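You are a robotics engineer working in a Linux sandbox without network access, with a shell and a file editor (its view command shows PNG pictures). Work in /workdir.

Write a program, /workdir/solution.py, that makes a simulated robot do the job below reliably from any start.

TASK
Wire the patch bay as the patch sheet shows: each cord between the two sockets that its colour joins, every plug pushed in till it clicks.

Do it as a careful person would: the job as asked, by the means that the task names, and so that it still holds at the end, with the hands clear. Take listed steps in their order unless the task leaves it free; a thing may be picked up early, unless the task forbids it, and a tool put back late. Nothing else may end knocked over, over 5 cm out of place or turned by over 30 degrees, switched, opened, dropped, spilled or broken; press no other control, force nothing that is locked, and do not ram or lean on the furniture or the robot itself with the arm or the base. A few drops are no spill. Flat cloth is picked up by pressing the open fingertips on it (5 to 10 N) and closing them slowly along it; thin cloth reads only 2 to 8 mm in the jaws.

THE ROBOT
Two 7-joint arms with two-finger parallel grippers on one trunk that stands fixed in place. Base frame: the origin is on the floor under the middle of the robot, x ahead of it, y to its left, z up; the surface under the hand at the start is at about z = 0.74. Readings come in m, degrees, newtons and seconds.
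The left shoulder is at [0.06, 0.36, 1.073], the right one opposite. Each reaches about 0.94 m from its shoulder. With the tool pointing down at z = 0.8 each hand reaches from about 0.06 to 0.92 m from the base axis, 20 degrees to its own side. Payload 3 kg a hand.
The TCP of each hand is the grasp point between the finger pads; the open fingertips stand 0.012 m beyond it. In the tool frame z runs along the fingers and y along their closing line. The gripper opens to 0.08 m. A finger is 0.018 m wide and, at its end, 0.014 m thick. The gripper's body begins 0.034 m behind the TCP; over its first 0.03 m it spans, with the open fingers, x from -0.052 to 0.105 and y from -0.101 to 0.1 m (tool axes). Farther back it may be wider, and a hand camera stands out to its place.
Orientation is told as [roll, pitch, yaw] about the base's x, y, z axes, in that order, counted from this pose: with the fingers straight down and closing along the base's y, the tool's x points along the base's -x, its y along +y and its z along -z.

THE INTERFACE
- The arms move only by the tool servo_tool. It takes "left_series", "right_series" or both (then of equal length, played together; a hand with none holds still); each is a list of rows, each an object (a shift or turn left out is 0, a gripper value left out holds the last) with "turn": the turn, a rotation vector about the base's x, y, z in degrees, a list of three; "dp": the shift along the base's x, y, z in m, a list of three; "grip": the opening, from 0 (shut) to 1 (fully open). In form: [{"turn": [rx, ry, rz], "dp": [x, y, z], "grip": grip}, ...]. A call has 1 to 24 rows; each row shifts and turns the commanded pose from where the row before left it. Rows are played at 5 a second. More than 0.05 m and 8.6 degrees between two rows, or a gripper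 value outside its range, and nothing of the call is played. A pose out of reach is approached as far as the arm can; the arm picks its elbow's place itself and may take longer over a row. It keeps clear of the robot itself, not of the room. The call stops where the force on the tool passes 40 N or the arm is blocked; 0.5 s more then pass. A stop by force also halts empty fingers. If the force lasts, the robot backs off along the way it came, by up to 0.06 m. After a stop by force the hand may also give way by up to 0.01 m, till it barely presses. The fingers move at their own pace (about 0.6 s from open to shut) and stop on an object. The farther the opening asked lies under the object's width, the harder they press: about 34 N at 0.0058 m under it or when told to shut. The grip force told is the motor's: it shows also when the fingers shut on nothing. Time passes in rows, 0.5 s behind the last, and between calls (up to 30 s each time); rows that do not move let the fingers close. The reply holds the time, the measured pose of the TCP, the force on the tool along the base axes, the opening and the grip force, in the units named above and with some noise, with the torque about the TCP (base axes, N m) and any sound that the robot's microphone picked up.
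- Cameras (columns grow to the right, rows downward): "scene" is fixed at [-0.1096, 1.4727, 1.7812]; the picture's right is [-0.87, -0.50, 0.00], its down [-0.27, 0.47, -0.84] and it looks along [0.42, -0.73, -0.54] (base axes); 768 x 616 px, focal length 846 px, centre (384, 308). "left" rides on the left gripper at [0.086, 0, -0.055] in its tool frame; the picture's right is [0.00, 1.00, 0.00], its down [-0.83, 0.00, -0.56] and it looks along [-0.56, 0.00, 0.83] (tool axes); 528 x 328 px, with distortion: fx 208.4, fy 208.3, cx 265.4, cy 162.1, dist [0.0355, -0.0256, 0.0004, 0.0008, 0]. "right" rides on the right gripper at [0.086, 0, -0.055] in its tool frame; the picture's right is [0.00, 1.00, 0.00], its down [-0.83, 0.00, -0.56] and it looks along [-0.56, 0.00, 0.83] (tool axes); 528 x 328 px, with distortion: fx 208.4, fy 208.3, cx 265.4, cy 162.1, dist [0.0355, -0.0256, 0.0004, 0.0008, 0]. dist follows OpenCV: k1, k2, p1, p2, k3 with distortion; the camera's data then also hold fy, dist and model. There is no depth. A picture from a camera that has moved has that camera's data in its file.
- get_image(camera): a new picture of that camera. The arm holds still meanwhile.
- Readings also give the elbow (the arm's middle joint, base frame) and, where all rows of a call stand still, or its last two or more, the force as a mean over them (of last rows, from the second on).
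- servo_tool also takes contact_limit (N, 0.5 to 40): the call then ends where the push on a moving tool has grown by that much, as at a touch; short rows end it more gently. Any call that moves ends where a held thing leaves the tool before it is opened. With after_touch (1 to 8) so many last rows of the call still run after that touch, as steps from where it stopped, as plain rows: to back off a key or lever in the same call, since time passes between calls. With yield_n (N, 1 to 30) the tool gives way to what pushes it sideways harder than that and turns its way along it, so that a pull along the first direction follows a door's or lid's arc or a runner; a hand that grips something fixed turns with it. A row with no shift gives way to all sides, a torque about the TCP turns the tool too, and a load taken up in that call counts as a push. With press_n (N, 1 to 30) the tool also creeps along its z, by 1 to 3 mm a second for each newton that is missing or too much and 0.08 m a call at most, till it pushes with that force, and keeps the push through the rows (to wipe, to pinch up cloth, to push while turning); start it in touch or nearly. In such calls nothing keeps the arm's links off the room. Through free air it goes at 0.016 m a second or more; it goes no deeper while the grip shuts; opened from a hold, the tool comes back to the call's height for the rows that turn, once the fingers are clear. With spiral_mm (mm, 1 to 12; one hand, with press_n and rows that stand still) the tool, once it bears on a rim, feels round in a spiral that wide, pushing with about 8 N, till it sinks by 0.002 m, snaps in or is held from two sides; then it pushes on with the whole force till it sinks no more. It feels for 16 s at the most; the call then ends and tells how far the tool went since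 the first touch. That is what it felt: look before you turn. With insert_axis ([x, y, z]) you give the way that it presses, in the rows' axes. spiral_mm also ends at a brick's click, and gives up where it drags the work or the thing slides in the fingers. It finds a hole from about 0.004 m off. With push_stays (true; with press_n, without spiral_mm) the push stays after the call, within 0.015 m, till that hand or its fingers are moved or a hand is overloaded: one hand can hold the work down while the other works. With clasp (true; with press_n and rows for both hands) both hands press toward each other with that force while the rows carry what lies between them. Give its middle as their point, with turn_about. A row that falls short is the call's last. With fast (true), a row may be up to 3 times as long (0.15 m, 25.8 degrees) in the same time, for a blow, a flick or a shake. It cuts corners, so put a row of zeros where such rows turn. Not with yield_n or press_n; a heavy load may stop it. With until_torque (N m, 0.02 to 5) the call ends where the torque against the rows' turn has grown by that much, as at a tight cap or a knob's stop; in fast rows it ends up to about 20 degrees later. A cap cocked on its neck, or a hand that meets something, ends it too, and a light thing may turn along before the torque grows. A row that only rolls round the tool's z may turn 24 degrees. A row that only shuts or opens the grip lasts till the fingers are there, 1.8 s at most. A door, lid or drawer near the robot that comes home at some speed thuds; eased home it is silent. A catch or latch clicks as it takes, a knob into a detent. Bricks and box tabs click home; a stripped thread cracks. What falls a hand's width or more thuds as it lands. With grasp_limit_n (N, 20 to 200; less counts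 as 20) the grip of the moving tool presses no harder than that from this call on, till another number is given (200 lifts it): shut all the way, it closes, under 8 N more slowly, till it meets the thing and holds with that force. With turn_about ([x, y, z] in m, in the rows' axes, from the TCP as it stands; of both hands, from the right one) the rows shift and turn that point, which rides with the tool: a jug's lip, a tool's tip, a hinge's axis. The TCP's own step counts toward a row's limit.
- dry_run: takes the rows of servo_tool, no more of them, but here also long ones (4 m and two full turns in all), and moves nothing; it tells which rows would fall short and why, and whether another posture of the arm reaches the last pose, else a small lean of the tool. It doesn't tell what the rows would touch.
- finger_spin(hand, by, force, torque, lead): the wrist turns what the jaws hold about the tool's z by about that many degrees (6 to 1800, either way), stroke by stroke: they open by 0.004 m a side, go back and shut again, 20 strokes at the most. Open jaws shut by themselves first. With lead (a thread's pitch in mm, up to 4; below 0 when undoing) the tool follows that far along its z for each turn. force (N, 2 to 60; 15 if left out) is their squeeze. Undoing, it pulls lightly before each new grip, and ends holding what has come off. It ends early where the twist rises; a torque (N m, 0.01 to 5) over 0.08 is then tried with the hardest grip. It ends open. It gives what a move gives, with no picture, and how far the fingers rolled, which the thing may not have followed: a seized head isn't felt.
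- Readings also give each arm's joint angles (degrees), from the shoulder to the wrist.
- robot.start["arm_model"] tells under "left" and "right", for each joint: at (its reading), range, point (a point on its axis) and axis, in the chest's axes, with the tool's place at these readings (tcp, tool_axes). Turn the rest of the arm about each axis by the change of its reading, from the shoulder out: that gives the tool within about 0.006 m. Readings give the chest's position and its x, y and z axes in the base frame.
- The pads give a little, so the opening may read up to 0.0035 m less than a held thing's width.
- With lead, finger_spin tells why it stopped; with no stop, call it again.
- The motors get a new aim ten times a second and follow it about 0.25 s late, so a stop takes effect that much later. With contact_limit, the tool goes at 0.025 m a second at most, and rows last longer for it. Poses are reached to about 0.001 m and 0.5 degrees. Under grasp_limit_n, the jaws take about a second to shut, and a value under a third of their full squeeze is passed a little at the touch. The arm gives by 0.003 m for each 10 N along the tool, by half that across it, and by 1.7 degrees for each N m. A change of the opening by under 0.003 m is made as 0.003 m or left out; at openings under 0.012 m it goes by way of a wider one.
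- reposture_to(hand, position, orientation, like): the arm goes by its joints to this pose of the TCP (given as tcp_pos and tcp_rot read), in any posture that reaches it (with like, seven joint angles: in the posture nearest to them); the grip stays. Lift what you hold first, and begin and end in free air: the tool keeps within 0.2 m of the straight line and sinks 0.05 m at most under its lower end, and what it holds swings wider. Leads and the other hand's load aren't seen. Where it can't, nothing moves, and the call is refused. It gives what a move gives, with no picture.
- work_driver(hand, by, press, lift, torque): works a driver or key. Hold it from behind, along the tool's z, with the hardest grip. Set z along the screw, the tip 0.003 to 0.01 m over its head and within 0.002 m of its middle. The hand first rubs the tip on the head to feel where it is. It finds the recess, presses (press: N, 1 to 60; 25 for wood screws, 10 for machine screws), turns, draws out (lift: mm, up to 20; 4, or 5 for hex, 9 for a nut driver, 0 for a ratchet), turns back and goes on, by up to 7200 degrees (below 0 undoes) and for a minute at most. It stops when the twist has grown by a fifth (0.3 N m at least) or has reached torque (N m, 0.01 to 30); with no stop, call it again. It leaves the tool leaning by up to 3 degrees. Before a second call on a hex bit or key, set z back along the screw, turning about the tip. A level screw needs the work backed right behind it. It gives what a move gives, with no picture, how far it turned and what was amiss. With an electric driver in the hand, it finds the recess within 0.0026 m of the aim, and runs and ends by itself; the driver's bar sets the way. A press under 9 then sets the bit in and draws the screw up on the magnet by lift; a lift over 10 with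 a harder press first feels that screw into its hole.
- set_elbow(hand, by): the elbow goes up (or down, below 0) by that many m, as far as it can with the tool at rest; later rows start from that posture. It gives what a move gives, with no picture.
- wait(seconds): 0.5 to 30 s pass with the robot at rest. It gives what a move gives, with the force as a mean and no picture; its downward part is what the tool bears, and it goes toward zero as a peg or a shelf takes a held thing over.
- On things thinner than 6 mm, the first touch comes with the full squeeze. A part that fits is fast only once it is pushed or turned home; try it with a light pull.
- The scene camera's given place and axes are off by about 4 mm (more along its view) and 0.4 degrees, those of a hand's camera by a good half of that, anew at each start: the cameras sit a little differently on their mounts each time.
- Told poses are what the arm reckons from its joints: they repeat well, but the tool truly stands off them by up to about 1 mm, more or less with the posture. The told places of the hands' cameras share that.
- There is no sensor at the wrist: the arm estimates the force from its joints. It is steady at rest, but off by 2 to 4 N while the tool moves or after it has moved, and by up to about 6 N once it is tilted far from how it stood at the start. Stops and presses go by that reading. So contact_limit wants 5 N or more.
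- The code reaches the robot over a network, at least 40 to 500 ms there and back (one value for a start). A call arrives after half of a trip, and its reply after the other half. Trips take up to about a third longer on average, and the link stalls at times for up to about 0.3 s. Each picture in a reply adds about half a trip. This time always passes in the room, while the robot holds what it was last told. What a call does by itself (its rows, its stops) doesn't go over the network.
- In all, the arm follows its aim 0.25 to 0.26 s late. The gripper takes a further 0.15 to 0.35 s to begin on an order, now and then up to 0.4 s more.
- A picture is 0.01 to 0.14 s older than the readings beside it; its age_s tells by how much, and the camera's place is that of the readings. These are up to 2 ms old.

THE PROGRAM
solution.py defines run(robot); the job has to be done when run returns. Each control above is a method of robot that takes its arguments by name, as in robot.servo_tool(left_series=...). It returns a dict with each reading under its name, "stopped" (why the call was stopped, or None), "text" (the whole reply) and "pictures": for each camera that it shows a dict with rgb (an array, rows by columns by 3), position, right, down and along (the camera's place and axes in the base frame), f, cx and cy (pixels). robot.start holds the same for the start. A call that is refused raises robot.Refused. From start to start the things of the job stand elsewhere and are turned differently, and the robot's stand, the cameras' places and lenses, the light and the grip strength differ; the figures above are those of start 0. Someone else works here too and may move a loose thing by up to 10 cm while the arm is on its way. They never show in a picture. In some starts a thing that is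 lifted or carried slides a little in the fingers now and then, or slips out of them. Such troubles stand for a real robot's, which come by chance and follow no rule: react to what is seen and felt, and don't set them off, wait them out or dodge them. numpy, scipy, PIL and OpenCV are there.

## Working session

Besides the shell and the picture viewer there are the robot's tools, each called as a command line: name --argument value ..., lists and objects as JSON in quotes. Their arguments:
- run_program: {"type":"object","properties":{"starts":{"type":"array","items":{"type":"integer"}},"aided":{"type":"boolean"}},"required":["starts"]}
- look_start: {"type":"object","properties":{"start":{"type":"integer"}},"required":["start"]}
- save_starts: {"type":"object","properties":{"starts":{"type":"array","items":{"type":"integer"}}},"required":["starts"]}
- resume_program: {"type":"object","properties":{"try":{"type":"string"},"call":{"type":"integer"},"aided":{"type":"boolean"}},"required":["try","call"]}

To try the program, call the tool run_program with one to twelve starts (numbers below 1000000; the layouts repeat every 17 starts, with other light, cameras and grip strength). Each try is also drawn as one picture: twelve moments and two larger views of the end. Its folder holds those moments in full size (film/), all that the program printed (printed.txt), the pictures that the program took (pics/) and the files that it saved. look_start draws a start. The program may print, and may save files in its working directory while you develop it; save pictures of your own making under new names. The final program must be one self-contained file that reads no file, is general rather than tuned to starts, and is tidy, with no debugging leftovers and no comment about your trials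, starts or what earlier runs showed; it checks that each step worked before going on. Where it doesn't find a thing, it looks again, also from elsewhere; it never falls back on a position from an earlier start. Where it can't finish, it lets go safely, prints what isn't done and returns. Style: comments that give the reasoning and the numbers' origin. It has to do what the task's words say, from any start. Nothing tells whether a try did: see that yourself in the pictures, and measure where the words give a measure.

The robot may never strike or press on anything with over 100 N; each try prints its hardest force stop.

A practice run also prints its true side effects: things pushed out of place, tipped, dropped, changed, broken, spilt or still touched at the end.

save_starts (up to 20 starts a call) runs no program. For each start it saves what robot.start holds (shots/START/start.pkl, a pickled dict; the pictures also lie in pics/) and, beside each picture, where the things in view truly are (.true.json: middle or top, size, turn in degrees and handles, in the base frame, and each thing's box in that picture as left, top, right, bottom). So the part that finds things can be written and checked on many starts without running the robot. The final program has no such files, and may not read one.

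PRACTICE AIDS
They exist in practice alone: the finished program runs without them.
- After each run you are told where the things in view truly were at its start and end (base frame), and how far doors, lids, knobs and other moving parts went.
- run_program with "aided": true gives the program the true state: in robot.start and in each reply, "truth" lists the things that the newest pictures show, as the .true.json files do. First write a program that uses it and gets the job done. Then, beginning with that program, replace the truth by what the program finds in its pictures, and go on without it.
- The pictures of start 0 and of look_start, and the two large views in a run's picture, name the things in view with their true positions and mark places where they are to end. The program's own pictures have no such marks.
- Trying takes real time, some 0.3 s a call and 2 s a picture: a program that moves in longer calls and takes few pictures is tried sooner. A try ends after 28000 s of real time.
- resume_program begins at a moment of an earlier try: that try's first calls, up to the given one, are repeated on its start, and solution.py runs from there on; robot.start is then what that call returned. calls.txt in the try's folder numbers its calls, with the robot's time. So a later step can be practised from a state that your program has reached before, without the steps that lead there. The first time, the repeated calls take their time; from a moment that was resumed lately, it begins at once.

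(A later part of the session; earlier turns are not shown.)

```bash
cd /workdir && cat src/35_sheet.py src/40_plug.py
```

```text
# ---------------------------------------------------------------------------
# Colours, and the patch sheet
# ---------------------------------------------------------------------------

# Hue, its tolerance (degrees) and saturation of the cords, once the picture is balanced to grey.
HUES = {"red": (2, 9, 0.62), "orange": (22, 10, 0.74), "yellow": (48, 13, 0.74),
        "green": (131, 35, 0.5), "blue": (224, 30, 0.59)}
COLOURS = [*HUES, "white"]


def balanced(view):
    """The picture divided by the table's grey: table, wall and case are all near neutral."""
    seen = view.rgb[view.free > 0][::7]
    return view.rgb / np.median(seen[seen.mean(1) > 0.5 * np.percentile(seen.mean(1), 80)], 0)


def colour_shares(rgb):
    """{colour: how much of each pixel it covers, 0 to 1} for a balanced picture."""
    hue = cv2.cvtColor(cv2.GaussianBlur(rgb, (0, 0), 0.7), cv2.COLOR_RGB2HSV)[..., 0]
    value = rgb.max(2)
    saturation = (value - rgb.min(2)) / np.maximum(value, 0.2 + 0.5 * value)     # damps the grain in the dark
    shares = {}
    for colour, (middle, width, full) in HUES.items():
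        off = np.abs((hue - middle + 180) % 360 - 180)
        shares[colour] = np.clip(3.5 - 3 * off / width, 0, 1) * np.clip((saturation / full - 0.2) / 0.6, 0, 1)
    # White is 1.6 times as light as the table on top, and about 1.2 times towards its flanks.
    shares["white"] = np.clip((rgb.min(2) - 1.0) / 0.35, 0, 1) * np.clip(3 - saturation / 0.08, 0, 1)
    return shares


PANEL_HALF = (0.195, 0.112)                   # the sheet's dark panel: half width, half height
DOT_PITCH, DOT_GAP = 0.048, 0.12              # the dots on it that stand for the sockets
SHEET_HALF_WIDTH, SHEET_SPAN = 0.21, (-0.14, 0.17)    # the whole sheet, from the panel's middle
SHEET_HEIGHT, SHEET_LEAN = TABLE + 0.122, 30


class Sheet(Frame):
    """The origin is the panel's middle; z runs up the leaning face and x into it."""

    def __init__(self, x, y, z, yaw, lean):
        super().__init__(x, y, z, yaw)
        self.axes = self.axes @ turn([0, 1, 0], lean)

    def dot(self, socket):
        row, column = socket
        return self.world([0, ((COLUMNS - 1) / 2 - column) * DOT_PITCH, (0.5 - row) * DOT_GAP])


def dark_quadrilaterals(view):
    """Corner pixels (upper left, upper right, lower left, lower right) of large dark shapes."""
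    grey = balanced(view).mean(2)
    for level in (0.75, 0.65, 0.85):
        dark = ((grey < level) & (view.free > 0)).astype(np.uint8)
        for outline in cv2.findContours(dark, cv2.RETR_LIST, cv2.CHAIN_APPROX_SIMPLE)[0]:
            hull = cv2.convexHull(outline)
            corners = cv2.approxPolyDP(hull, 0.02 * cv2.arcLength(hull, True), True)[:, 0]
            if len(corners) == 4 and cv2.contourArea(corners) > 5000:
                rays = view.rays(corners)
                top_first = np.argsort(-rays[:, 2] / np.abs(rays[:, 0]))
                order = [i for pair in top_first.reshape(2, 2) for i in sorted(pair, key=lambda i: -rays[i, 1])]
                yield corners[order]


def read_dots(view, sheet):
    """{colour: its two sockets}, or None unless every dot is clearly a colour or an empty ring."""
    rgb = balanced(view)
    shares = colour_shares(rgb)
    grey = rgb.mean(2)
    paper = np.median(view.look_up(grey, sheet.world([(0, y, -PANEL_HALF[1] - 0.01) for y in (-0.1, 0, 0.1)])))
    disc = grid([0], [-0.002, 0, 0.002], [-0.002, 0, 0.002]).reshape(-1, 3) @ sheet.axes.T
    wiring = {}
    for socket in SOCKETS:
        points = sheet.dot(socket) + disc
        if view.look_up(view.free, points).min() < 1:
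            return None
        colour = max(HUES, key=lambda c: view.look_up(shares[c], points).mean())
        if view.look_up(shares[colour], points).mean() < 0.5:
            # A white dot is filled, an unused socket's ring has a black middle.
            colour = "white" if view.look_up(grey, points).min() > 0.7 * paper else None
        if colour:
            wiring.setdefault(colour, []).append(socket)
    return wiring if len(wiring) > 1 and all(len(ends) == 2 for ends in wiring.values()) else None


def read_sheet(view):
    """(sheet, wiring) from one picture, or None."""
    model = np.array([(0, y * PANEL_HALF[0], z * PANEL_HALF[1]) for z in (1, -1) for y in (1, -1)])
    for corners in dark_quadrilaterals(view):
        def misfit(x):
            errors = (view.project(Sheet(*x).world(model)) - corners).ravel()
            return np.r_[errors, (x[2] - SHEET_HEIGHT) / 0.003, x[4] - SHEET_LEAN]

        fit = optimize.least_squares(misfit, [*view.at_height(corners.mean(0), SHEET_HEIGHT), 0, SHEET_LEAN],
                                     x_scale=[0.01, 0.01, 0.01, 1, 1])
        if np.abs(fit.fun).max() < 2.5 and (wiring := read_dots(view, Sheet(*fit.x))):
            return Sheet(*fit.x), wiring
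    return None


# ---------------------------------------------------------------------------
# Plugs
# ---------------------------------------------------------------------------

# Places along a plug, from the middle of its barrel towards the tip.
TIP, SHOULDER, HEEL, TAIL = 0.0445, 0.016, -0.016, -0.0285
BARREL, PIN = 0.007, 0.0032                   # radii
LYING = TABLE + BARREL                        # height of a plug's axis when it lies flat
TABLE_EXTENT = ((0.28, 1.0), (-0.85, 0.85))   # where plugs are looked for


class Plug:
    def __init__(self, colour, middle, pin, score=1.0):
        self.colour, self.middle, self.pin, self.score = colour, np.asarray(middle, float), unit(pin), score

    def at(self, along):
        return self.middle + np.multiply.outer(along, self.pin)


def paint(view, image, corners, value):
    """Fill the outline of a flat quadrilateral given in the base frame."""
    corners = np.asarray(corners)
    edges = np.linspace(corners, np.roll(corners, -1, 0), 10, axis=1).reshape(-1, 3)    # the lens bends them
    cv2.fillPoly(image, [np.round(view.project(edges)).astype(np.int32)], value)


def add_evidence(view, bay, sheet):
    """Give the view a map for each colour: +1 on that colour, -1 off it, 0 where the picture can't tell."""
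    rgb = balanced(view)
    shares = colour_shares(rgb)
    loop = np.array([(1, 1), (1, -1), (-1, -1), (-1, 1)])
    known = view.free.copy()
    face = [(0, y * (SHEET_HALF_WIDTH + 0.005), SHEET_SPAN[int(z > 0)] + 0.005 * z) for y, z in loop]
    paint(view, known, sheet.world(face), 0)
    no_print = known.copy()                   # the label strips and socket rings are as light as white plugs
    for side in (1, -1):
        strip = [(side * (LABEL_BAND[int(x > 0)] + 0.002 * x), y * BAY_HALF[1], 0) for x, y in loop]
        paint(view, no_print, bay.world(strip), 0)
    for socket in SOCKETS:
        paint(view, no_print, bay.socket(socket) + np.c_[loop * 0.0075, np.zeros(4)], 0)
    anything = sum(shares[colour] for colour in HUES)
    view.evidence = {}
    for colour, share in shares.items():
        covered = np.clip(anything - (share if colour in HUES else 0), 0, 1)    # another cord may lie on top
        signed = (2 * share - 1 + covered) * (known if colour in HUES else no_print)
        view.evidence[colour] = cv2.GaussianBlur(np.clip(signed, -1, 1).astype(np.float32), (0, 0), 0.6)
    view.shares, view.grey, view.coloured, view.known = shares, rgb.mean(2), np.minimum(anything, 1), known


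WHITE_LIFT = 0.0035
# The outline of barrel and cone as (place along the plug, radius).
FLANK = np.array([(s, BARREL) for s in np.linspace(0.014, -0.014, 7)]
                 + [(-0.0185, 0.0052), (-0.022, 0.0043), (-0.0255, 0.0035)])


def outline_score(views, colour, middles, pins):
    """How well plugs at these poses match the pictures: about 0.8 for a plug, 0.35 for bare cord."""
    total = weight = 0
    along, radius = FLANK.T
    shown = middles
    if colour == "white":         # only its lit upper side stands out from the table
        shown, radius = middles + WHITE_LIFT * (UP - pins[:, 2:] * pins), radius * 0.92
    for view in views:
        sight = shown - view.place
        distance = np.linalg.norm(sight, axis=1, keepdims=True)
        sight = sight / distance
        end_on = (sight * pins).sum(1, keepdims=True)
        across = unit(np.cross(pins, sight))
        ahead = unit(pins - end_on * sight)                       # the pin's direction in the picture
        rim = np.cross(across, pins) * -np.sign(end_on)           # the side of the shoulder that shows foremost
        margin = np.maximum(1.3 * distance / view.focal[0], 0.001)
        axis = shown[:, None] + along[:, None] * pins[:, None]
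        inside, outside = [axis[:, ::2]], []
        for side in (1, -1):
            inside.append(axis + side * (radius - margin)[..., None] * across[:, None])
            outside.append(axis + side * (radius + margin)[..., None] * across[:, None])
            for spread in (0.7, 0.8, 0.9):
                edge = shown + SHOULDER * pins + radius[0] * (side * spread * across + np.sqrt(1 - spread ** 2) * rim)
                inside.append((edge - margin * ahead - side * 0.5 * margin * across)[:, None])
                outside.append((edge + margin * ahead)[:, None])
        inside, outside = np.concatenate(inside, 1), np.concatenate(outside, 1)
        values = view.look_up(view.evidence[colour], np.concatenate([inside, outside], 1))
        count = inside.shape[1]
        nearness = 1 / distance.mean()                            # a nearer picture tells more
        total = total + nearness * (values[:, :count].mean(1) - values[:, count:].mean(1)) / 2
        weight += nearness
    slope = np.abs(pins[:, 2])
    lowest = np.minimum(middles[:, 2] - SHOULDER * slope - BARREL * np.sqrt(1 - np.minimum(slope, 1) ** 2),
                        middles[:, 2] + TIP * pins[:, 2])
    return total / weight - 30 * np.maximum(TABLE - 0.001 - lowest, 0)


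def pin_score(views, plug):
    """0 to 1: a bare metal pin stands out ahead of the barrel, and ends at the tip."""
    scores = []
    for view in views:
        across = unit(np.cross(plug.pin, plug.middle - view.place))
        axis = plug.at(np.r_[np.linspace(0.021, 0.033, 5), 0.041, np.linspace(0.051, 0.057, 3)])
        strip = axis[:, None] + np.array([-6, -2, -1, 0, 1, 2, 6])[:, None] * 0.001 * across
        if view.look_up(view.known, axis).mean() < 0.7:
            continue
        grey = view.look_up(view.grey, strip)
        contrast = np.minimum(*[np.abs(grey[:, 1:-1] - grey[:, [k]]).max(1) for k in (0, -1)])
        metal = np.clip(contrast / 0.25 - 0.3, 0, 1) * (1 - view.look_up(view.coloured, axis))
        scores.append(metal[:6].mean() * (1 - 0.7 * metal[6:].min()))
    return np.mean(scores) if scores else 0.5


def refine(views, plug, shift=0.003, tilt=0.2, flat=False):
    """Climb to the best pose nearby: sample round the estimate, move to the best tenth, and narrow in."""
    random = np.random.default_rng(0)
    mean = np.r_[plug.middle, plug.pin]
    spread = np.diag([shift] * 3 + [tilt] * 3)
    for _ in range(8):
        trials = mean + random.standard_normal((160, 6)) @ spread
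        if flat:
            trials[:, 2], trials[:, 5] = LYING, 0
        trials[:, 3:] = unit(trials[:, 3:])
        best = trials[np.argsort(-outline_score(views, plug.colour, trials[:, :3], trials[:, 3:]))[:20]]
        steps, mean = best - (mean + best.mean(0)) / 2, best.mean(0)
        spread = np.linalg.cholesky(steps.T @ steps / len(best) * 1.2 + 1e-10 * np.eye(6)).T
    score = outline_score(views, plug.colour, mean[None, :3], unit(mean[None, 3:]))[0]
    return Plug(plug.colour, mean[:3], mean[3:], score)


def settle(views, plug, shift=0.003, tilt=0.2):
    """The refined pose; flat on the table where that fits as well, since it is then known much better."""
    plug = refine(views, plug, shift, tilt)
    if plug.middle[2] < LYING + 0.005 and abs(plug.pin[2]) < 0.25:
        flat = refine(views, plug, 0.002, 0.05, flat=True)
        if flat.score > plug.score - 0.025:
            return flat
    return plug


def barrel_seeds(views, colour):
    """Points where the colour is too thick for a cord in one picture and also shows in the others."""
    soft = [cv2.GaussianBlur(view.evidence[colour], (0, 0), 1.5) for view in views]
    heights = np.arange(LYING, TABLE + 0.2, 0.002)
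    seeds = []
    for view, image in zip(views, soft):
        thickness = cv2.distanceTransform((view.evidence[colour] > 0).astype(np.uint8), cv2.DIST_L2, 5)
        thickness = cv2.GaussianBlur(thickness, (0, 0), 1.5)
        peaks = np.argwhere((thickness == ndimage.maximum_filter(thickness, 9)) & (thickness > 1.5))
        for v, u in peaks[np.argsort(-thickness[tuple(peaks.T)])][:40]:
            points = np.array([view.at_height([u, v], z) for z in heights])
            radius = thickness[v, u] * ((points - view.place) @ view.axes[2]) / view.focal[0]
            fits = (radius > 0.003) & (radius < 0.011) & (points[:, 2] < view.place[2] - 0.05)
            for axis, (low, high) in enumerate(TABLE_EXTENT):
                fits &= (points[:, axis] > low) & (points[:, axis] < high)
            support = sum(other.look_up(values, points) for other, values in zip(views, soft) if other is not view)
            support = np.where(fits, support - 2 * (heights - LYING), -9)
            if support.max() > 0.3:
                seeds.append((support.max() + 200 * radius[support.argmax()], points[support.argmax()]))
    kept = []
    for _, point in sorted(seeds, key=lambda seed: -seed[0]):
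        if all(np.linalg.norm(point - other) > 0.014 for other in kept):
            kept.append(point)
    return kept[:8]


def sphere(count):
    z = np.linspace(-1, 1, count)
    angle = np.arange(count) * np.pi * (3 - np.sqrt(5))
    return np.c_[np.sqrt(1 - z * z) * np.cos(angle), np.sqrt(1 - z * z) * np.sin(angle), z]


def showing(views, colour, point):
    """The views in which a plug at this point would be in sight."""
    around = point + 0.015 * sphere(12)
    return [view for view in views if np.abs(view.look_up(view.evidence[colour], around)).mean() > 0.35]


def find_plugs(views, colour):
    """The plugs of a colour that at least two of the views show, the best match first."""
    directions = sphere(400)
    plugs = []
    for seed in barrel_seeds(views, colour):
        seen = showing(views, colour, seed)
        if len(seen) < 2 or any(np.linalg.norm(p.at([0.008, -0.008, -0.02]) - seed, axis=1).min() < 0.009 for p in plugs):
            continue
        pins = np.tile(directions, (3, 1))
        middles = seed + np.repeat([-0.006, 0, 0.006], len(directions))[:, None] * pins
        best = outline_score(seen, colour, middles, pins).argmax()
        first = settle(seen, Plug(colour, middles[best], pins[best]))
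        # Barrel and cone are nearly alike end for end, so the other way round gets its own try.
        both = [first, settle(seen, Plug(colour, first.at(-0.004), -first.pin))]
        for plug in both:
            plug.debug = plug.score, pin_score(seen, plug)
            plug.score += 0.3 * (pin_score(seen, plug) - 1)
        plug = max(both, key=lambda p: p.score)
        if plug.score > 0.3:
            plugs.append(plug)
    plugs.sort(key=lambda p: -p.score)
    return [p for i, p in enumerate(plugs) if all(np.linalg.norm(p.middle - q.middle) > 0.012 for q in plugs[:i])]


def off_axis(points, plug):
    """Distance of points from the plug's axis, between its tail and its tip."""
    along = np.clip((points - plug.middle) @ plug.pin, TAIL, TIP)
    return np.linalg.norm(points - plug.at(along), axis=1)


def trace_cords(first, second):
    """{colour: points in space, about 5 mm apart}: each pixel is put at the lowest height where both views agree."""
    heights = TABLE + np.arange(0, 0.27, 0.002)
    cords = {}
    for colour in COLOURS:
        pixels = np.argwhere(first.evidence[colour][::2, ::2] > 0.3)[:, ::-1] * 2
        if len(pixels) == 0:
            continue
        pixels = pixels[::1 + len(pixels) // 1500]
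        rays = first.rays(pixels)
        rays = rays[rays[:, 2] < -0.4]
        points = first.place + rays[:, None] * ((heights - first.place[2]) / rays[:, 2:])[..., None]
        agree = second.look_up(second.evidence[colour], points) > 0.2
        begun = np.cumsum(agree, 1) > 0
        run = agree & (np.cumsum(begun & ~agree, 1) == 0)
        found = (run.sum(1) > 0) & (run.sum(1) < 25)          # a long run: the cord lies along the baseline
        points = (points * run[..., None]).sum(1)[found] / run.sum(1)[found, None]
        for axis, (low, high) in enumerate(TABLE_EXTENT):
            points = points[(points[:, axis] > low) & (points[:, axis] < high)]
        cords[colour] = points[np.unique(np.round(points / 0.005), axis=0, return_index=True)[1]]
    return cords
```

```bash
cd /workdir && cat src/50_arm.py src/60_plan.py src/70_rig.py
```

```text
# ---------------------------------------------------------------------------
# What the arm can reach, and what the hand would touch
# ---------------------------------------------------------------------------

REST = np.array([0.0, -10.0, 0.0, 135.0, 0.0, 55.0, 0.0])    # joint angles with the hand ahead of its shoulder


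class Arm:
    """The arm's joints, worked for many poses at once."""

    def __init__(self, start, hand):
        model, chest = start["arm_model"][hand], np.array(start["chest axes"])
        self.zero = np.array(model["at"])
        self.low, self.high = np.array(model["range"]).T
        self.points = start["chest position"] + np.array(model["point"]) @ chest
        self.joint_axes = unit(np.array(model["axis"]) @ chest)
        self.tcp, self.tool = tool_pose(start, hand)
        _, _, tcp, tool = self.forward(REST[None])
        self.rest_pose = as_pose(hand, tcp[0], tool[0])

    def forward(self, joints):
        rotation, offset = np.tile(np.eye(3), (len(joints), 1, 1)), np.zeros((len(joints), 3))
        points, axes = [], []
        for point, axis, angle in zip(self.points, self.joint_axes, np.radians(joints - self.zero).T):
            points.append(rotation @ point + offset)
            axes.append(rotation @ axis)
            rotation = rotation @ Rotation.from_rotvec(angle[:, None] * axis).as_matrix()
            offset = points[-1] - rotation @ point
        return np.stack(points, 1), np.stack(axes, 1), rotation @ self.tcp + offset, rotation @ self.tool

    def postures(self, poses):
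        """Follow a straight way from rest to each pose. Returns joint angles, their places and the miss in m."""
        joints = np.tile(REST, (len(poses), 1))
        for share in np.r_[np.linspace(0, 1, 13)[1:], np.ones(8)]:
            goal = self.rest_pose + share * (poses - self.rest_pose)
            points, axes, tcp, tool = self.forward(joints)
            twist = Rotation.from_matrix(tool_axes(goal[:, 3:]) @ tool.transpose(0, 2, 1)).as_rotvec()
            error = np.c_[goal[:, :3] - tcp, 0.3 * twist]        # a radian counts as 0.3 m
            jacobian = np.concatenate([np.cross(axes, tcp[:, None] - points), 0.3 * axes], 2)
            inverse = jacobian @ np.linalg.inv(jacobian.transpose(0, 2, 1) @ jacobian + 4e-4 * np.eye(6))
            pull = 0.1 * np.radians(REST - joints) * (share < 1)
            rest = error - np.einsum("nj,nji->ni", pull, jacobian)
            step = np.degrees(pull + np.einsum("nji,ni->nj", inverse, rest))
            joints = np.clip(joints + np.clip(step, -20, 20), self.low, self.high)
        return joints, points, np.linalg.norm(error, axis=1)

    def strain(self, poses):
        """0 for an easy pose, growing near the joints' limits, infinite where out of reach."""
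        joints, points, miss = self.postures(poses)
        margin = np.minimum(joints - self.low, self.high - joints)
        margin[:, 3] = np.minimum(margin[:, 3], joints[:, 3] - 35)        # the elbow is straight at 27 degrees
        cost = (np.maximum(1 - margin / 25, 0) ** 2).sum(1) * 4 + (joints[:, 4] / 100) ** 2
        return np.where((miss < 0.003) & (points[:, 4, 2] > BAY_TOP + 0.085), cost, np.inf)    # the wrist's bulk


def box(x, y, z, tilt=0):
    """A part of the hand from its extents in the tool frame; each has its mirror image in y."""
    low, high = np.array([x, y, z]).T
    return (low + high) / 2, (high - low) / 2, turn([0, 1, 0], tilt)


def hand_boxes(opening):
    """The fingertips first. From the data sheet, and from touching the table at several tilts."""
    gap = opening / 2
    return [box((-0.009, 0.009), (gap, gap + 0.0145), (-0.008, 0.012)),
            box((-0.0095, 0.0095), (gap + 0.005, gap + 0.021), (-0.018, -0.008)),
            box((-0.0105, 0.0105), (gap + 0.008, gap + 0.027), (-0.036, -0.018)),
            box((-0.02, 0.02), (0, 0.102), (-0.1, -0.034)),                       # body
            box((-0.052, 0), (0, 0.035), (-0.1, -0.045)),                         # the block opposite the camera
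            box((0.081, 0.105), (0, 0.013), (-0.078, -0.053), tilt=-34),          # camera
            box((0, 0.09), (0, 0.013), (-0.11, -0.075)),                          # its bracket
            box((-0.046, 0.046), (0, 0.046), (-0.26, -0.1))]                      # wrist


def in_tool(poses, points):
    """Coordinates of every point in the tool frame of every pose."""
    return ((points - poses[:, None, :3]) @ tool_axes(poses[:, 3:])).astype(np.float32)


def distances(local, boxes):
    """Distance of tool-frame points from the nearest of the boxes."""
    local = np.stack([local[..., 0], np.abs(local[..., 1]), local[..., 2]], -1)
    nearest = np.full(local.shape[:-1], np.inf, np.float32)
    for middle, half, axes in boxes:
        beyond = np.abs((local - middle.astype(np.float32)) @ axes.astype(np.float32)) - half.astype(np.float32)
        np.maximum(beyond, 0, out=beyond)
        np.minimum(nearest, np.einsum("...i,...i", beyond, beyond), out=nearest)
    return np.sqrt(nearest)


def lowest_point(poses, boxes):
    corners = np.concatenate([middle + (grid(*[(-1, 1)] * 3).reshape(-1, 3) * half) @ axes.T
                              for middle, half, axes in boxes])
    corners = np.r_[corners, corners * [1, -1, 1]]
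    return poses[:, 2] + (tool_axes(poses[:, 3:])[:, 2] @ corners.T).min(1)


class Room:
    """Rigid things that the hand must keep off, and loose ones that it had better not brush."""

    def __init__(self, bay, sheet, seated, loose, cords):
        case = grid(np.linspace(-1, 1, 14), np.linspace(-1, 1, 38), [0]).reshape(-1, 3) * [*BAY_HALF, 0]
        rim = case[(np.abs(case[:, :2]) > BAY_HALF - 1e-4).any(1)]
        face = grid([0], np.linspace(-1, 1, 22) * SHEET_HALF_WIDTH, np.linspace(*SHEET_SPAN, 16)).reshape(-1, 3)
        brackets = [(x, y * (BAY_HALF[1] + 0.01), -0.04) for x in (-0.012, 0.012) for y in (1, -1)]
        gland = [(BAY_HALF[0] + x, -0.135, -0.025) for x in (0.01, 0.03)]         # where the bay's own cable leaves
        parts = [(bay.world(np.r_[case, rim - 0.015 * UP, rim - 0.03 * UP]), 0), (sheet.world(face), 0.012),
                 (bay.world(brackets), 0.012), (bay.world(gland), 0.018)]
        parts += [(bay.socket(s) + np.outer(np.arange(0.005, 0.04, 0.008), UP), BARREL) for s in seated]
        self.rigid = np.concatenate([points for points, _ in parts])
        self.radii = np.concatenate([np.full(len(points), radius) for points, radius in parts])
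        # A seated plug's cord rises straight at first, whether or not the pictures caught it.
        risers = [bay.socket(s) + np.outer(np.arange(0.045, 0.1, 0.005), UP) for s in seated]
        self.soft = np.concatenate([np.zeros((0, 3)), *risers, *cords.values()])
        self.loose, self.cords = loose, cords

    def clearance(self, poses, opening):
        """Least distance of the hand from anything rigid; the fingertips may go down to the table."""
        boxes = hand_boxes(opening)
        near = np.linalg.norm(self.rigid - poses[:, :3].mean(0), axis=1) < 0.25 + np.ptp(poses[:, :3], axis=0).max()
        gaps = distances(in_tool(poses, self.rigid[near]), boxes) - self.radii[near]
        return np.minimum(gaps.min(1, initial=1), lowest_point(poses, boxes[1:]) - TABLE)

    def brushing(self, poses, opening, besides=None):
        """A cost for the cords and loose plugs that the hand would push aside."""
        boxes = hand_boxes(opening)
        soft = self.soft[np.linalg.norm(self.soft - poses[:, :3].mean(0), axis=1) < 0.25]
        cost = np.zeros(len(poses))
        if besides:
            soft = soft[off_axis(soft, besides) > 0.012]
        cost += 0.3 * np.sqrt((distances(in_tool(poses, soft), boxes) < 0.003).sum(1))
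        for plug in self.loose:
            if not besides or np.linalg.norm(plug.middle - besides.middle) > 0.008:
                gaps = distances(in_tool(poses, plug.at(np.linspace(HEEL, TIP, 9))), boxes)
                cost += np.maximum(np.r_[[BARREL] * 5, [PIN] * 4] + 0.002 - gaps, 0).max(1) / 0.002
        return cost


# ---------------------------------------------------------------------------
# Planning grasps, insertions and places to lay a cord
# ---------------------------------------------------------------------------
# A plug is taken with the hand leaning over its cord, so that the pin slants out between the fingertips
# towards the camera. Stood upright over a socket, the hand then leans by that same slant.

SLANTS = (30, 36, 40.5, 44, 50, 57, 70, 90, 110)      # between the fingers and the pin, degrees
GRIP_AT = -0.011              # far back on the barrel, which keeps the camera high over the bay
OPENINGS = (0.028, 0.021)     # round a 0.014 barrel; the narrow one fits between close neighbours
STAND_OFF = 0.055             # where the last look is taken before the fingers go down


class Plan:
    def __init__(self, hand, pose, cost, **details):
        self.hand, self.pose, self.cost = hand, pose, cost
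        self.__dict__.update(details)


def cheapest(plans):
    return min((p for p in plans if p and np.isfinite(p.cost)), key=lambda p: p.cost, default=None)


def tightness(clearance):
    return np.where(clearance < 0.002, np.inf, (np.maximum(0.014 - clearance, 0) / 0.008) ** 2)


def in_hand(pose, plug):
    axes = tool_axes(pose[3:])
    return Plug(plug.colour, (plug.middle - pose[:3]) @ axes, plug.pin @ axes)


def slant_of(held):
    return np.degrees(np.arctan2(held.pin[0], held.pin[2]))


def holding(held, middles, yaws, rise):
    """Hand poses that put the held plug's middle at the given places, its pin `rise` degrees above straight down."""
    angles = np.stack([yaws, np.full(np.shape(yaws), rise - slant_of(held)), np.zeros(np.shape(yaws))], -1)
    return np.concatenate([middles - tool_axes(angles) @ held.middle, angles], -1)


def wrist_range(hand, yaws):
    middle = -60 * SIDE[hand]
    return (np.asarray(yaws, float) - middle + 180) % 360 - 180 + middle


def caught_cords(room, plug, poses, opening):
    """Per pose: how many points of foreign cord lie under or between the fingertips, and whose they mostly are."""
    jaws = [box((-0.012, 0.012), (0, opening / 2 + 0.0145), (-0.012, 0.02))]
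    counts = {None: np.full(len(poses), 0.5)}
    for colour, points in room.cords.items():
        gap = off_axis(points, plug)
        foreign = points[(gap < 0.04) & (gap > (0.012 if colour in (plug.colour, "white") else 0.004))]
        counts[colour] = (distances(in_tool(poses, foreign), jaws) < 0.001).sum(1)
    table = np.array(list(counts.values()))
    return table[1:].sum(0), [list(counts)[i] for i in table.argmax(0)]


def plan_grasps(room, hand, arm, plug):
    """The best grasp at each slant."""
    top = unit(UP - plug.pin[2] * plug.pin + 1e-6)
    outs, axes, slants = [], [], []
    for roll, slant in itertools.product(range(0, 360, 15), SLANTS):
        out = turn(plug.pin, roll) @ top
        sine, cosine = np.sin(np.radians(slant)), np.cos(np.radians(slant))
        x, z = sine * plug.pin + cosine * out, cosine * plug.pin - sine * out
        if z[2] < -0.6 and out[2] > -0.2 and abs(np.cross(z, x)[2]) < 0.55:
            outs.append(out), axes.append(np.c_[x, np.cross(z, x), z]), slants.append(slant)
    if not outs:
        return []
    outs, slants = np.array(outs), np.array(slants)
    # Taken square on, the pads lie evenly about the TCP; slanted, they reach further forward.
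    on_axis = as_pose(hand, plug.at(np.where(slants < 65, GRIP_AT, -0.003)), np.array(axes))
    plans = []
    for opening in OPENINGS:
        # The fingertips stay 0.7 mm over the table, which leaves the plug's axis up to 9 mm beyond the TCP.
        sunk = TABLE + 0.0007 - lowest_point(on_axis, hand_boxes(opening)[:1])
        offset = np.maximum(sunk / np.maximum(outs[:, 2], 0.05), 0.003)
        poses = shifted(on_axis, offset[:, None] * outs)
        way = [shifted(poses, step * outs) for step in (0, 0.02, STAND_OFF)] + [shifted(poses, STAND_OFF * outs + 0.05 * UP)]
        caught, whose = caught_cords(room, plug, poses, opening)
        cost = (tightness(np.min([room.clearance(p, opening) for p in way], 0)) + arm.strain(poses)
                + room.brushing(poses, opening, plug) + 0.5 * room.brushing(way[2], opening, plug)
                + np.where(offset < 0.0105, 0, np.inf) + 0.7 * caught + (poses[:, 5] / 25) ** 2
                + 0.8 * (opening != OPENINGS[0]))
        plans += [Plan(hand, poses[i], cost[i], plug=plug, out=outs[i], opening=opening, slant=slants[i],
                       blocker=whose[i] if caught[i] > 3 else None) for i in range(len(poses))]
    return [best for slant in SLANTS if (best := cheapest(p for p in plans if p.slant == slant))]


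def plan_insertion(room, hand, arm, held, mouth, preference=None):
    """The hand's best pose with the held plug seated; `preference` adds a cost for each pose."""
    yaws = -SIDE[hand] * np.arange(-75, 136, 7.5)
    poses = holding(held, mouth + SHOULDER * UP, yaws, 0)
    above = shifted(poses, 0.05 * UP)
    cost = (tightness(np.minimum(room.clearance(poses, OPENINGS[1]), room.clearance(above, OPENINGS[1])))
            + arm.strain(poses) + room.brushing(poses, OPENINGS[1]) + 0.5 * room.brushing(above, OPENINGS[1])
            + (slant_of(held) / 45) ** 4)         # the more the hand leans, the more a push twists the plug in the pads
    if preference:
        cost += preference(poses)
    return cheapest(Plan(hand, pose, c) for pose, c in zip(poses, cost))


def usual_hold(colour):
    """A plug in the hand as it comes from a slanted grasp on the table."""
    slant = np.radians(SLANTS[2])
    pin, out = np.array([np.sin(slant), 0, np.cos(slant)]), np.array([np.cos(slant), 0, -np.sin(slant)])
    return Plug(colour, -GRIP_AT * pin - 0.0084 * out, pin)


def plan_rest(room, arms, carrier, held, receiver, clutter, extra):
    """Where to lay a cord so that `receiver` can take it slanted; `extra` adds a cost for each (place, pin direction)."""
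    spots = grid(np.arange(0.38, 0.63, 0.04), np.arange(-0.55, 0.56, 0.05), np.arange(-120, 121, 30)).reshape(-1, 3)
    middles = np.c_[spots[:, :2], np.full(len(spots), LYING)]
    pins = -np.c_[np.cos(np.radians(spots[:, 2])), np.sin(np.radians(spots[:, 2])), np.zeros(len(spots))]
    cost = extra(middles, pins)
    # The cord trails about 0.24 m behind the plug, within 0.07 m to either side.
    for points, weight in ((clutter, 0.5), (room.rigid[::3], 1.0)):
        along = ((points - middles[:, None]) * pins[:, None]).sum(2)
        aside = ((points - middles[:, None]) * np.cross(UP, pins)[:, None]).sum(2)
        cost += weight * np.sqrt(((along < 0.07) & (along > -0.24) & (np.abs(aside) < 0.07)).sum(1))
        cost += weight * np.sqrt(((np.abs(along) < 0.06) & (np.abs(aside) < 0.04)).sum(1)) * 3
    tail_end = middles - 0.26 * pins
    cost += 60 * np.maximum(TABLE_EXTENT[0][0] + 0.1 - tail_end[:, 0], 0) + 30 * np.maximum(np.abs(tail_end[:, 1]) - 0.6, 0)
    lay = holding(held, middles, wrist_range(carrier, spots[:, 2]), 90)
    take = holding(usual_hold(held.colour), middles, wrist_range(receiver, spots[:, 2]), 90)
    cost += arms[carrier].strain(lay) + 2 * arms[receiver].strain(take)
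    best = np.argsort(cost)[:60]
    for poses in (lay, take):
        cost[best] += tightness(room.clearance(poses[best], OPENINGS[0]) - 0.0015)
    return cheapest(Plan(carrier, lay[i], cost[i], middle=middles[i], pin=pins[i]) for i in best)


def working_order(wiring):
    """[(colour, socket)]. The hand needs room on one side of a socket, so the back row is filled from the middle
    outward, and a front plug goes in as soon as no back socket between its cord's ends is still to be filled."""
    cords = sorted(((colour, *sorted(ends)) for colour, ends in wiring.items()),
                   key=lambda cord: (cord[1][0], abs(cord[1][1] - (COLUMNS - 1) / 2), cord[1][1]))
    order, waiting = [], []
    for done, cord in enumerate(cords, 1):
        order.append(cord[:2])
        waiting.append(cord)
        for colour, first, second in list(waiting):
            low, high = sorted((first[1], second[1]))
            if not any(row == BACK and low < column < high for _, (row, column), _ in cords[done:]):
                order.append((colour, second))
                waiting.remove((colour, first, second))
    return order


# ---------------------------------------------------------------------------
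# Moving
# ---------------------------------------------------------------------------

class Setback(Exception):
    """A step did not work; the job looks again and has another go."""


FULL_OPENING = 0.08
TOUCH = 10                    # N: safely over the 2 to 6 N by which the force reading drifts
FREE_HEIGHT = 1.03            # TCP height that clears the sheet (1.005) and the cords' arches (1.0)


class Rig:
    """The robot, with its latest reading."""

    def __init__(self, robot):
        self.robot, self.reading = robot, robot.start
        self.arms = {hand: Arm(robot.start, hand) for hand in SIDE}
        self.mounts = {hand: np.zeros(6) for hand in SIDE}
        self.sounds = ""

    def call(self, control, **arguments):
        self.reading = getattr(self.robot, control)(**arguments)
        self.sounds += str(self.reading.get("heard", ""))
        return self.reading

    def pose(self, hand):
        return as_pose(hand, *tool_pose(self.reading, hand))

    def width(self, hand):
        return self.reading[hand + "_gripper_width"]

    def picture(self, hand):
        picture = self.robot.get_image(camera=hand)["pictures"][hand]
        return View(picture, hand, self.reading, self.mounts[hand])

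    def rows(self, hand, way, step):
        """Rows through the poses of `way`; yaw, pitch and roll change evenly, so the wrist never takes the long way."""
        rows, here = [], self.pose(hand)
        for goal in way:
            degrees = np.linalg.norm(goal[3:] - here[3:])
            count = int(np.ceil(max(np.linalg.norm(goal[:3] - here[:3]) / step, degrees / min(300 * step, 7.5), 1)))
            poses = np.linspace(here, goal, count + 1)
            axes = tool_axes(poses[:, 3:])
            turns = Rotation.from_matrix(axes[1:] @ axes[:-1].transpose(0, 2, 1)).as_rotvec(degrees=True)
            rows += [{"dp": dp.tolist(), "turn": t.tolist()} for dp, t in zip(np.diff(poses[:, :3], axis=0), turns)]
            here = goal
        return rows

    def servo(self, hand, way, step=0.04, opening=None, **options):
        """Play a way; returns why it was stopped, or None."""
        rows = self.rows(hand, way, step)
        if opening is not None:
            rows[0]["grip"] = opening / FULL_OPENING
        for first in range(0, len(rows), 24):
            if stopped := self.call("servo_tool", **{hand + "_series": rows[first:first + 24]}, **options)["stopped"]:
                return stopped
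        return None

    def miss(self, hand, goal):
        """How far the hand is from a pose, a degree counting as 1 mm (as it does at a held plug's tip)."""
        here = self.pose(hand)
        turned = Rotation.from_matrix(tool_axes(here[3:]) @ tool_axes(goal[3:]).T).magnitude()
        return max(np.linalg.norm(here[:3] - goal[:3]), np.degrees(turned) / 1000)

    def move(self, hand, *way, within=0.004, **options):
        """Go along a way that ought to be free."""
        stopped = self.servo(hand, way, **options)
        for _ in range(2):
            if not stopped and self.miss(hand, way[-1]) > within:
                stopped = self.servo(hand, way[-1:], step=0.02)
        if stopped or self.miss(hand, way[-1]) > within + 0.002:
            raise Setback(f"the {hand} hand did not arrive ({stopped or 'out of reach'})")

    def reaches(self, hand, way):
        rows = self.rows(hand, way, 0.1)
        return "fall short" not in self.robot.dry_run(**{hand + "_series": rows[:24]})["text"]

    def set_opening(self, hand, opening):
        self.call("servo_tool", **{hand + "_series": [{"grip": opening / FULL_OPENING}]})

    def rise(self, hand, height):
        """Up to a height, the hand righting itself on the way so that the elbow doesn't fold up."""
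        pose = self.pose(hand)
        if pose[2] < height - 0.005:
            goal = np.r_[pose[:2], height, pose[3], np.clip(pose[4], -15, 25), 0]
            self.servo(hand, [goal], step=0.03)

    def travel(self, hand, goal, **options):
        """To a pose by way of the free height."""
        self.rise(hand, FREE_HEIGHT)
        if goal[2] > FREE_HEIGHT - 0.005:
            return self.move(hand, goal, **options)
        over = np.r_[goal[:2], FREE_HEIGHT, goal[3], np.clip(goal[4], -25, 35), goal[5]]
        return self.move(hand, over, goal, **options)

    def unwind(self, hand):
        """With an empty hand: back to the plain posture, if the elbow or the wrist have crept round."""
        pose = self.pose(hand)
        joints = self.arms[hand].postures(pose[None])[0][0]
        if np.abs(joints - self.reading[hand + "_joint angles"]).max() > 20:
            self.rise(hand, FREE_HEIGHT + 0.06)               # the tool may sink 0.05 m on the way
            pose = self.pose(hand)
            try:
                self.call("reposture_to", hand=hand, position=pose[:3].tolist(), orientation=pose[:2:-1].tolist(),
                          like=joints.tolist())
            except self.robot.Refused:
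                pass                                          # the posture in hand will do, if less well

    def park(self, hand):
        goal = np.array([0.36, 0.55 * SIDE[hand], 1.15, 0, 0, 0])
        if self.miss(hand, goal) > 0.02:
            self.travel(hand, goal, within=0.02, step=0.048)
            self.unwind(hand)

    def other(self, hand):
        return "left" if hand == "right" else "right"

    def look_from(self, hand, camera, pitch, yaw=0):
        """A picture from a place of the camera; pitched less, and so looking further ahead, if that is out of reach."""
        for tilt in pitch - np.arange(0, 41, 10):
            angles = np.array([yaw, tilt, 0])
            pose = np.r_[camera - tool_axes(angles) @ CAMERA_AT, angles]
            if self.arms[hand].strain(pose[None])[0] < 3:
                break
        self.rise(hand, min(FREE_HEIGHT, pose[2]))
        self.servo(hand, [pose], step=0.048, opening=FULL_OPENING)
        return self.picture(hand)
```

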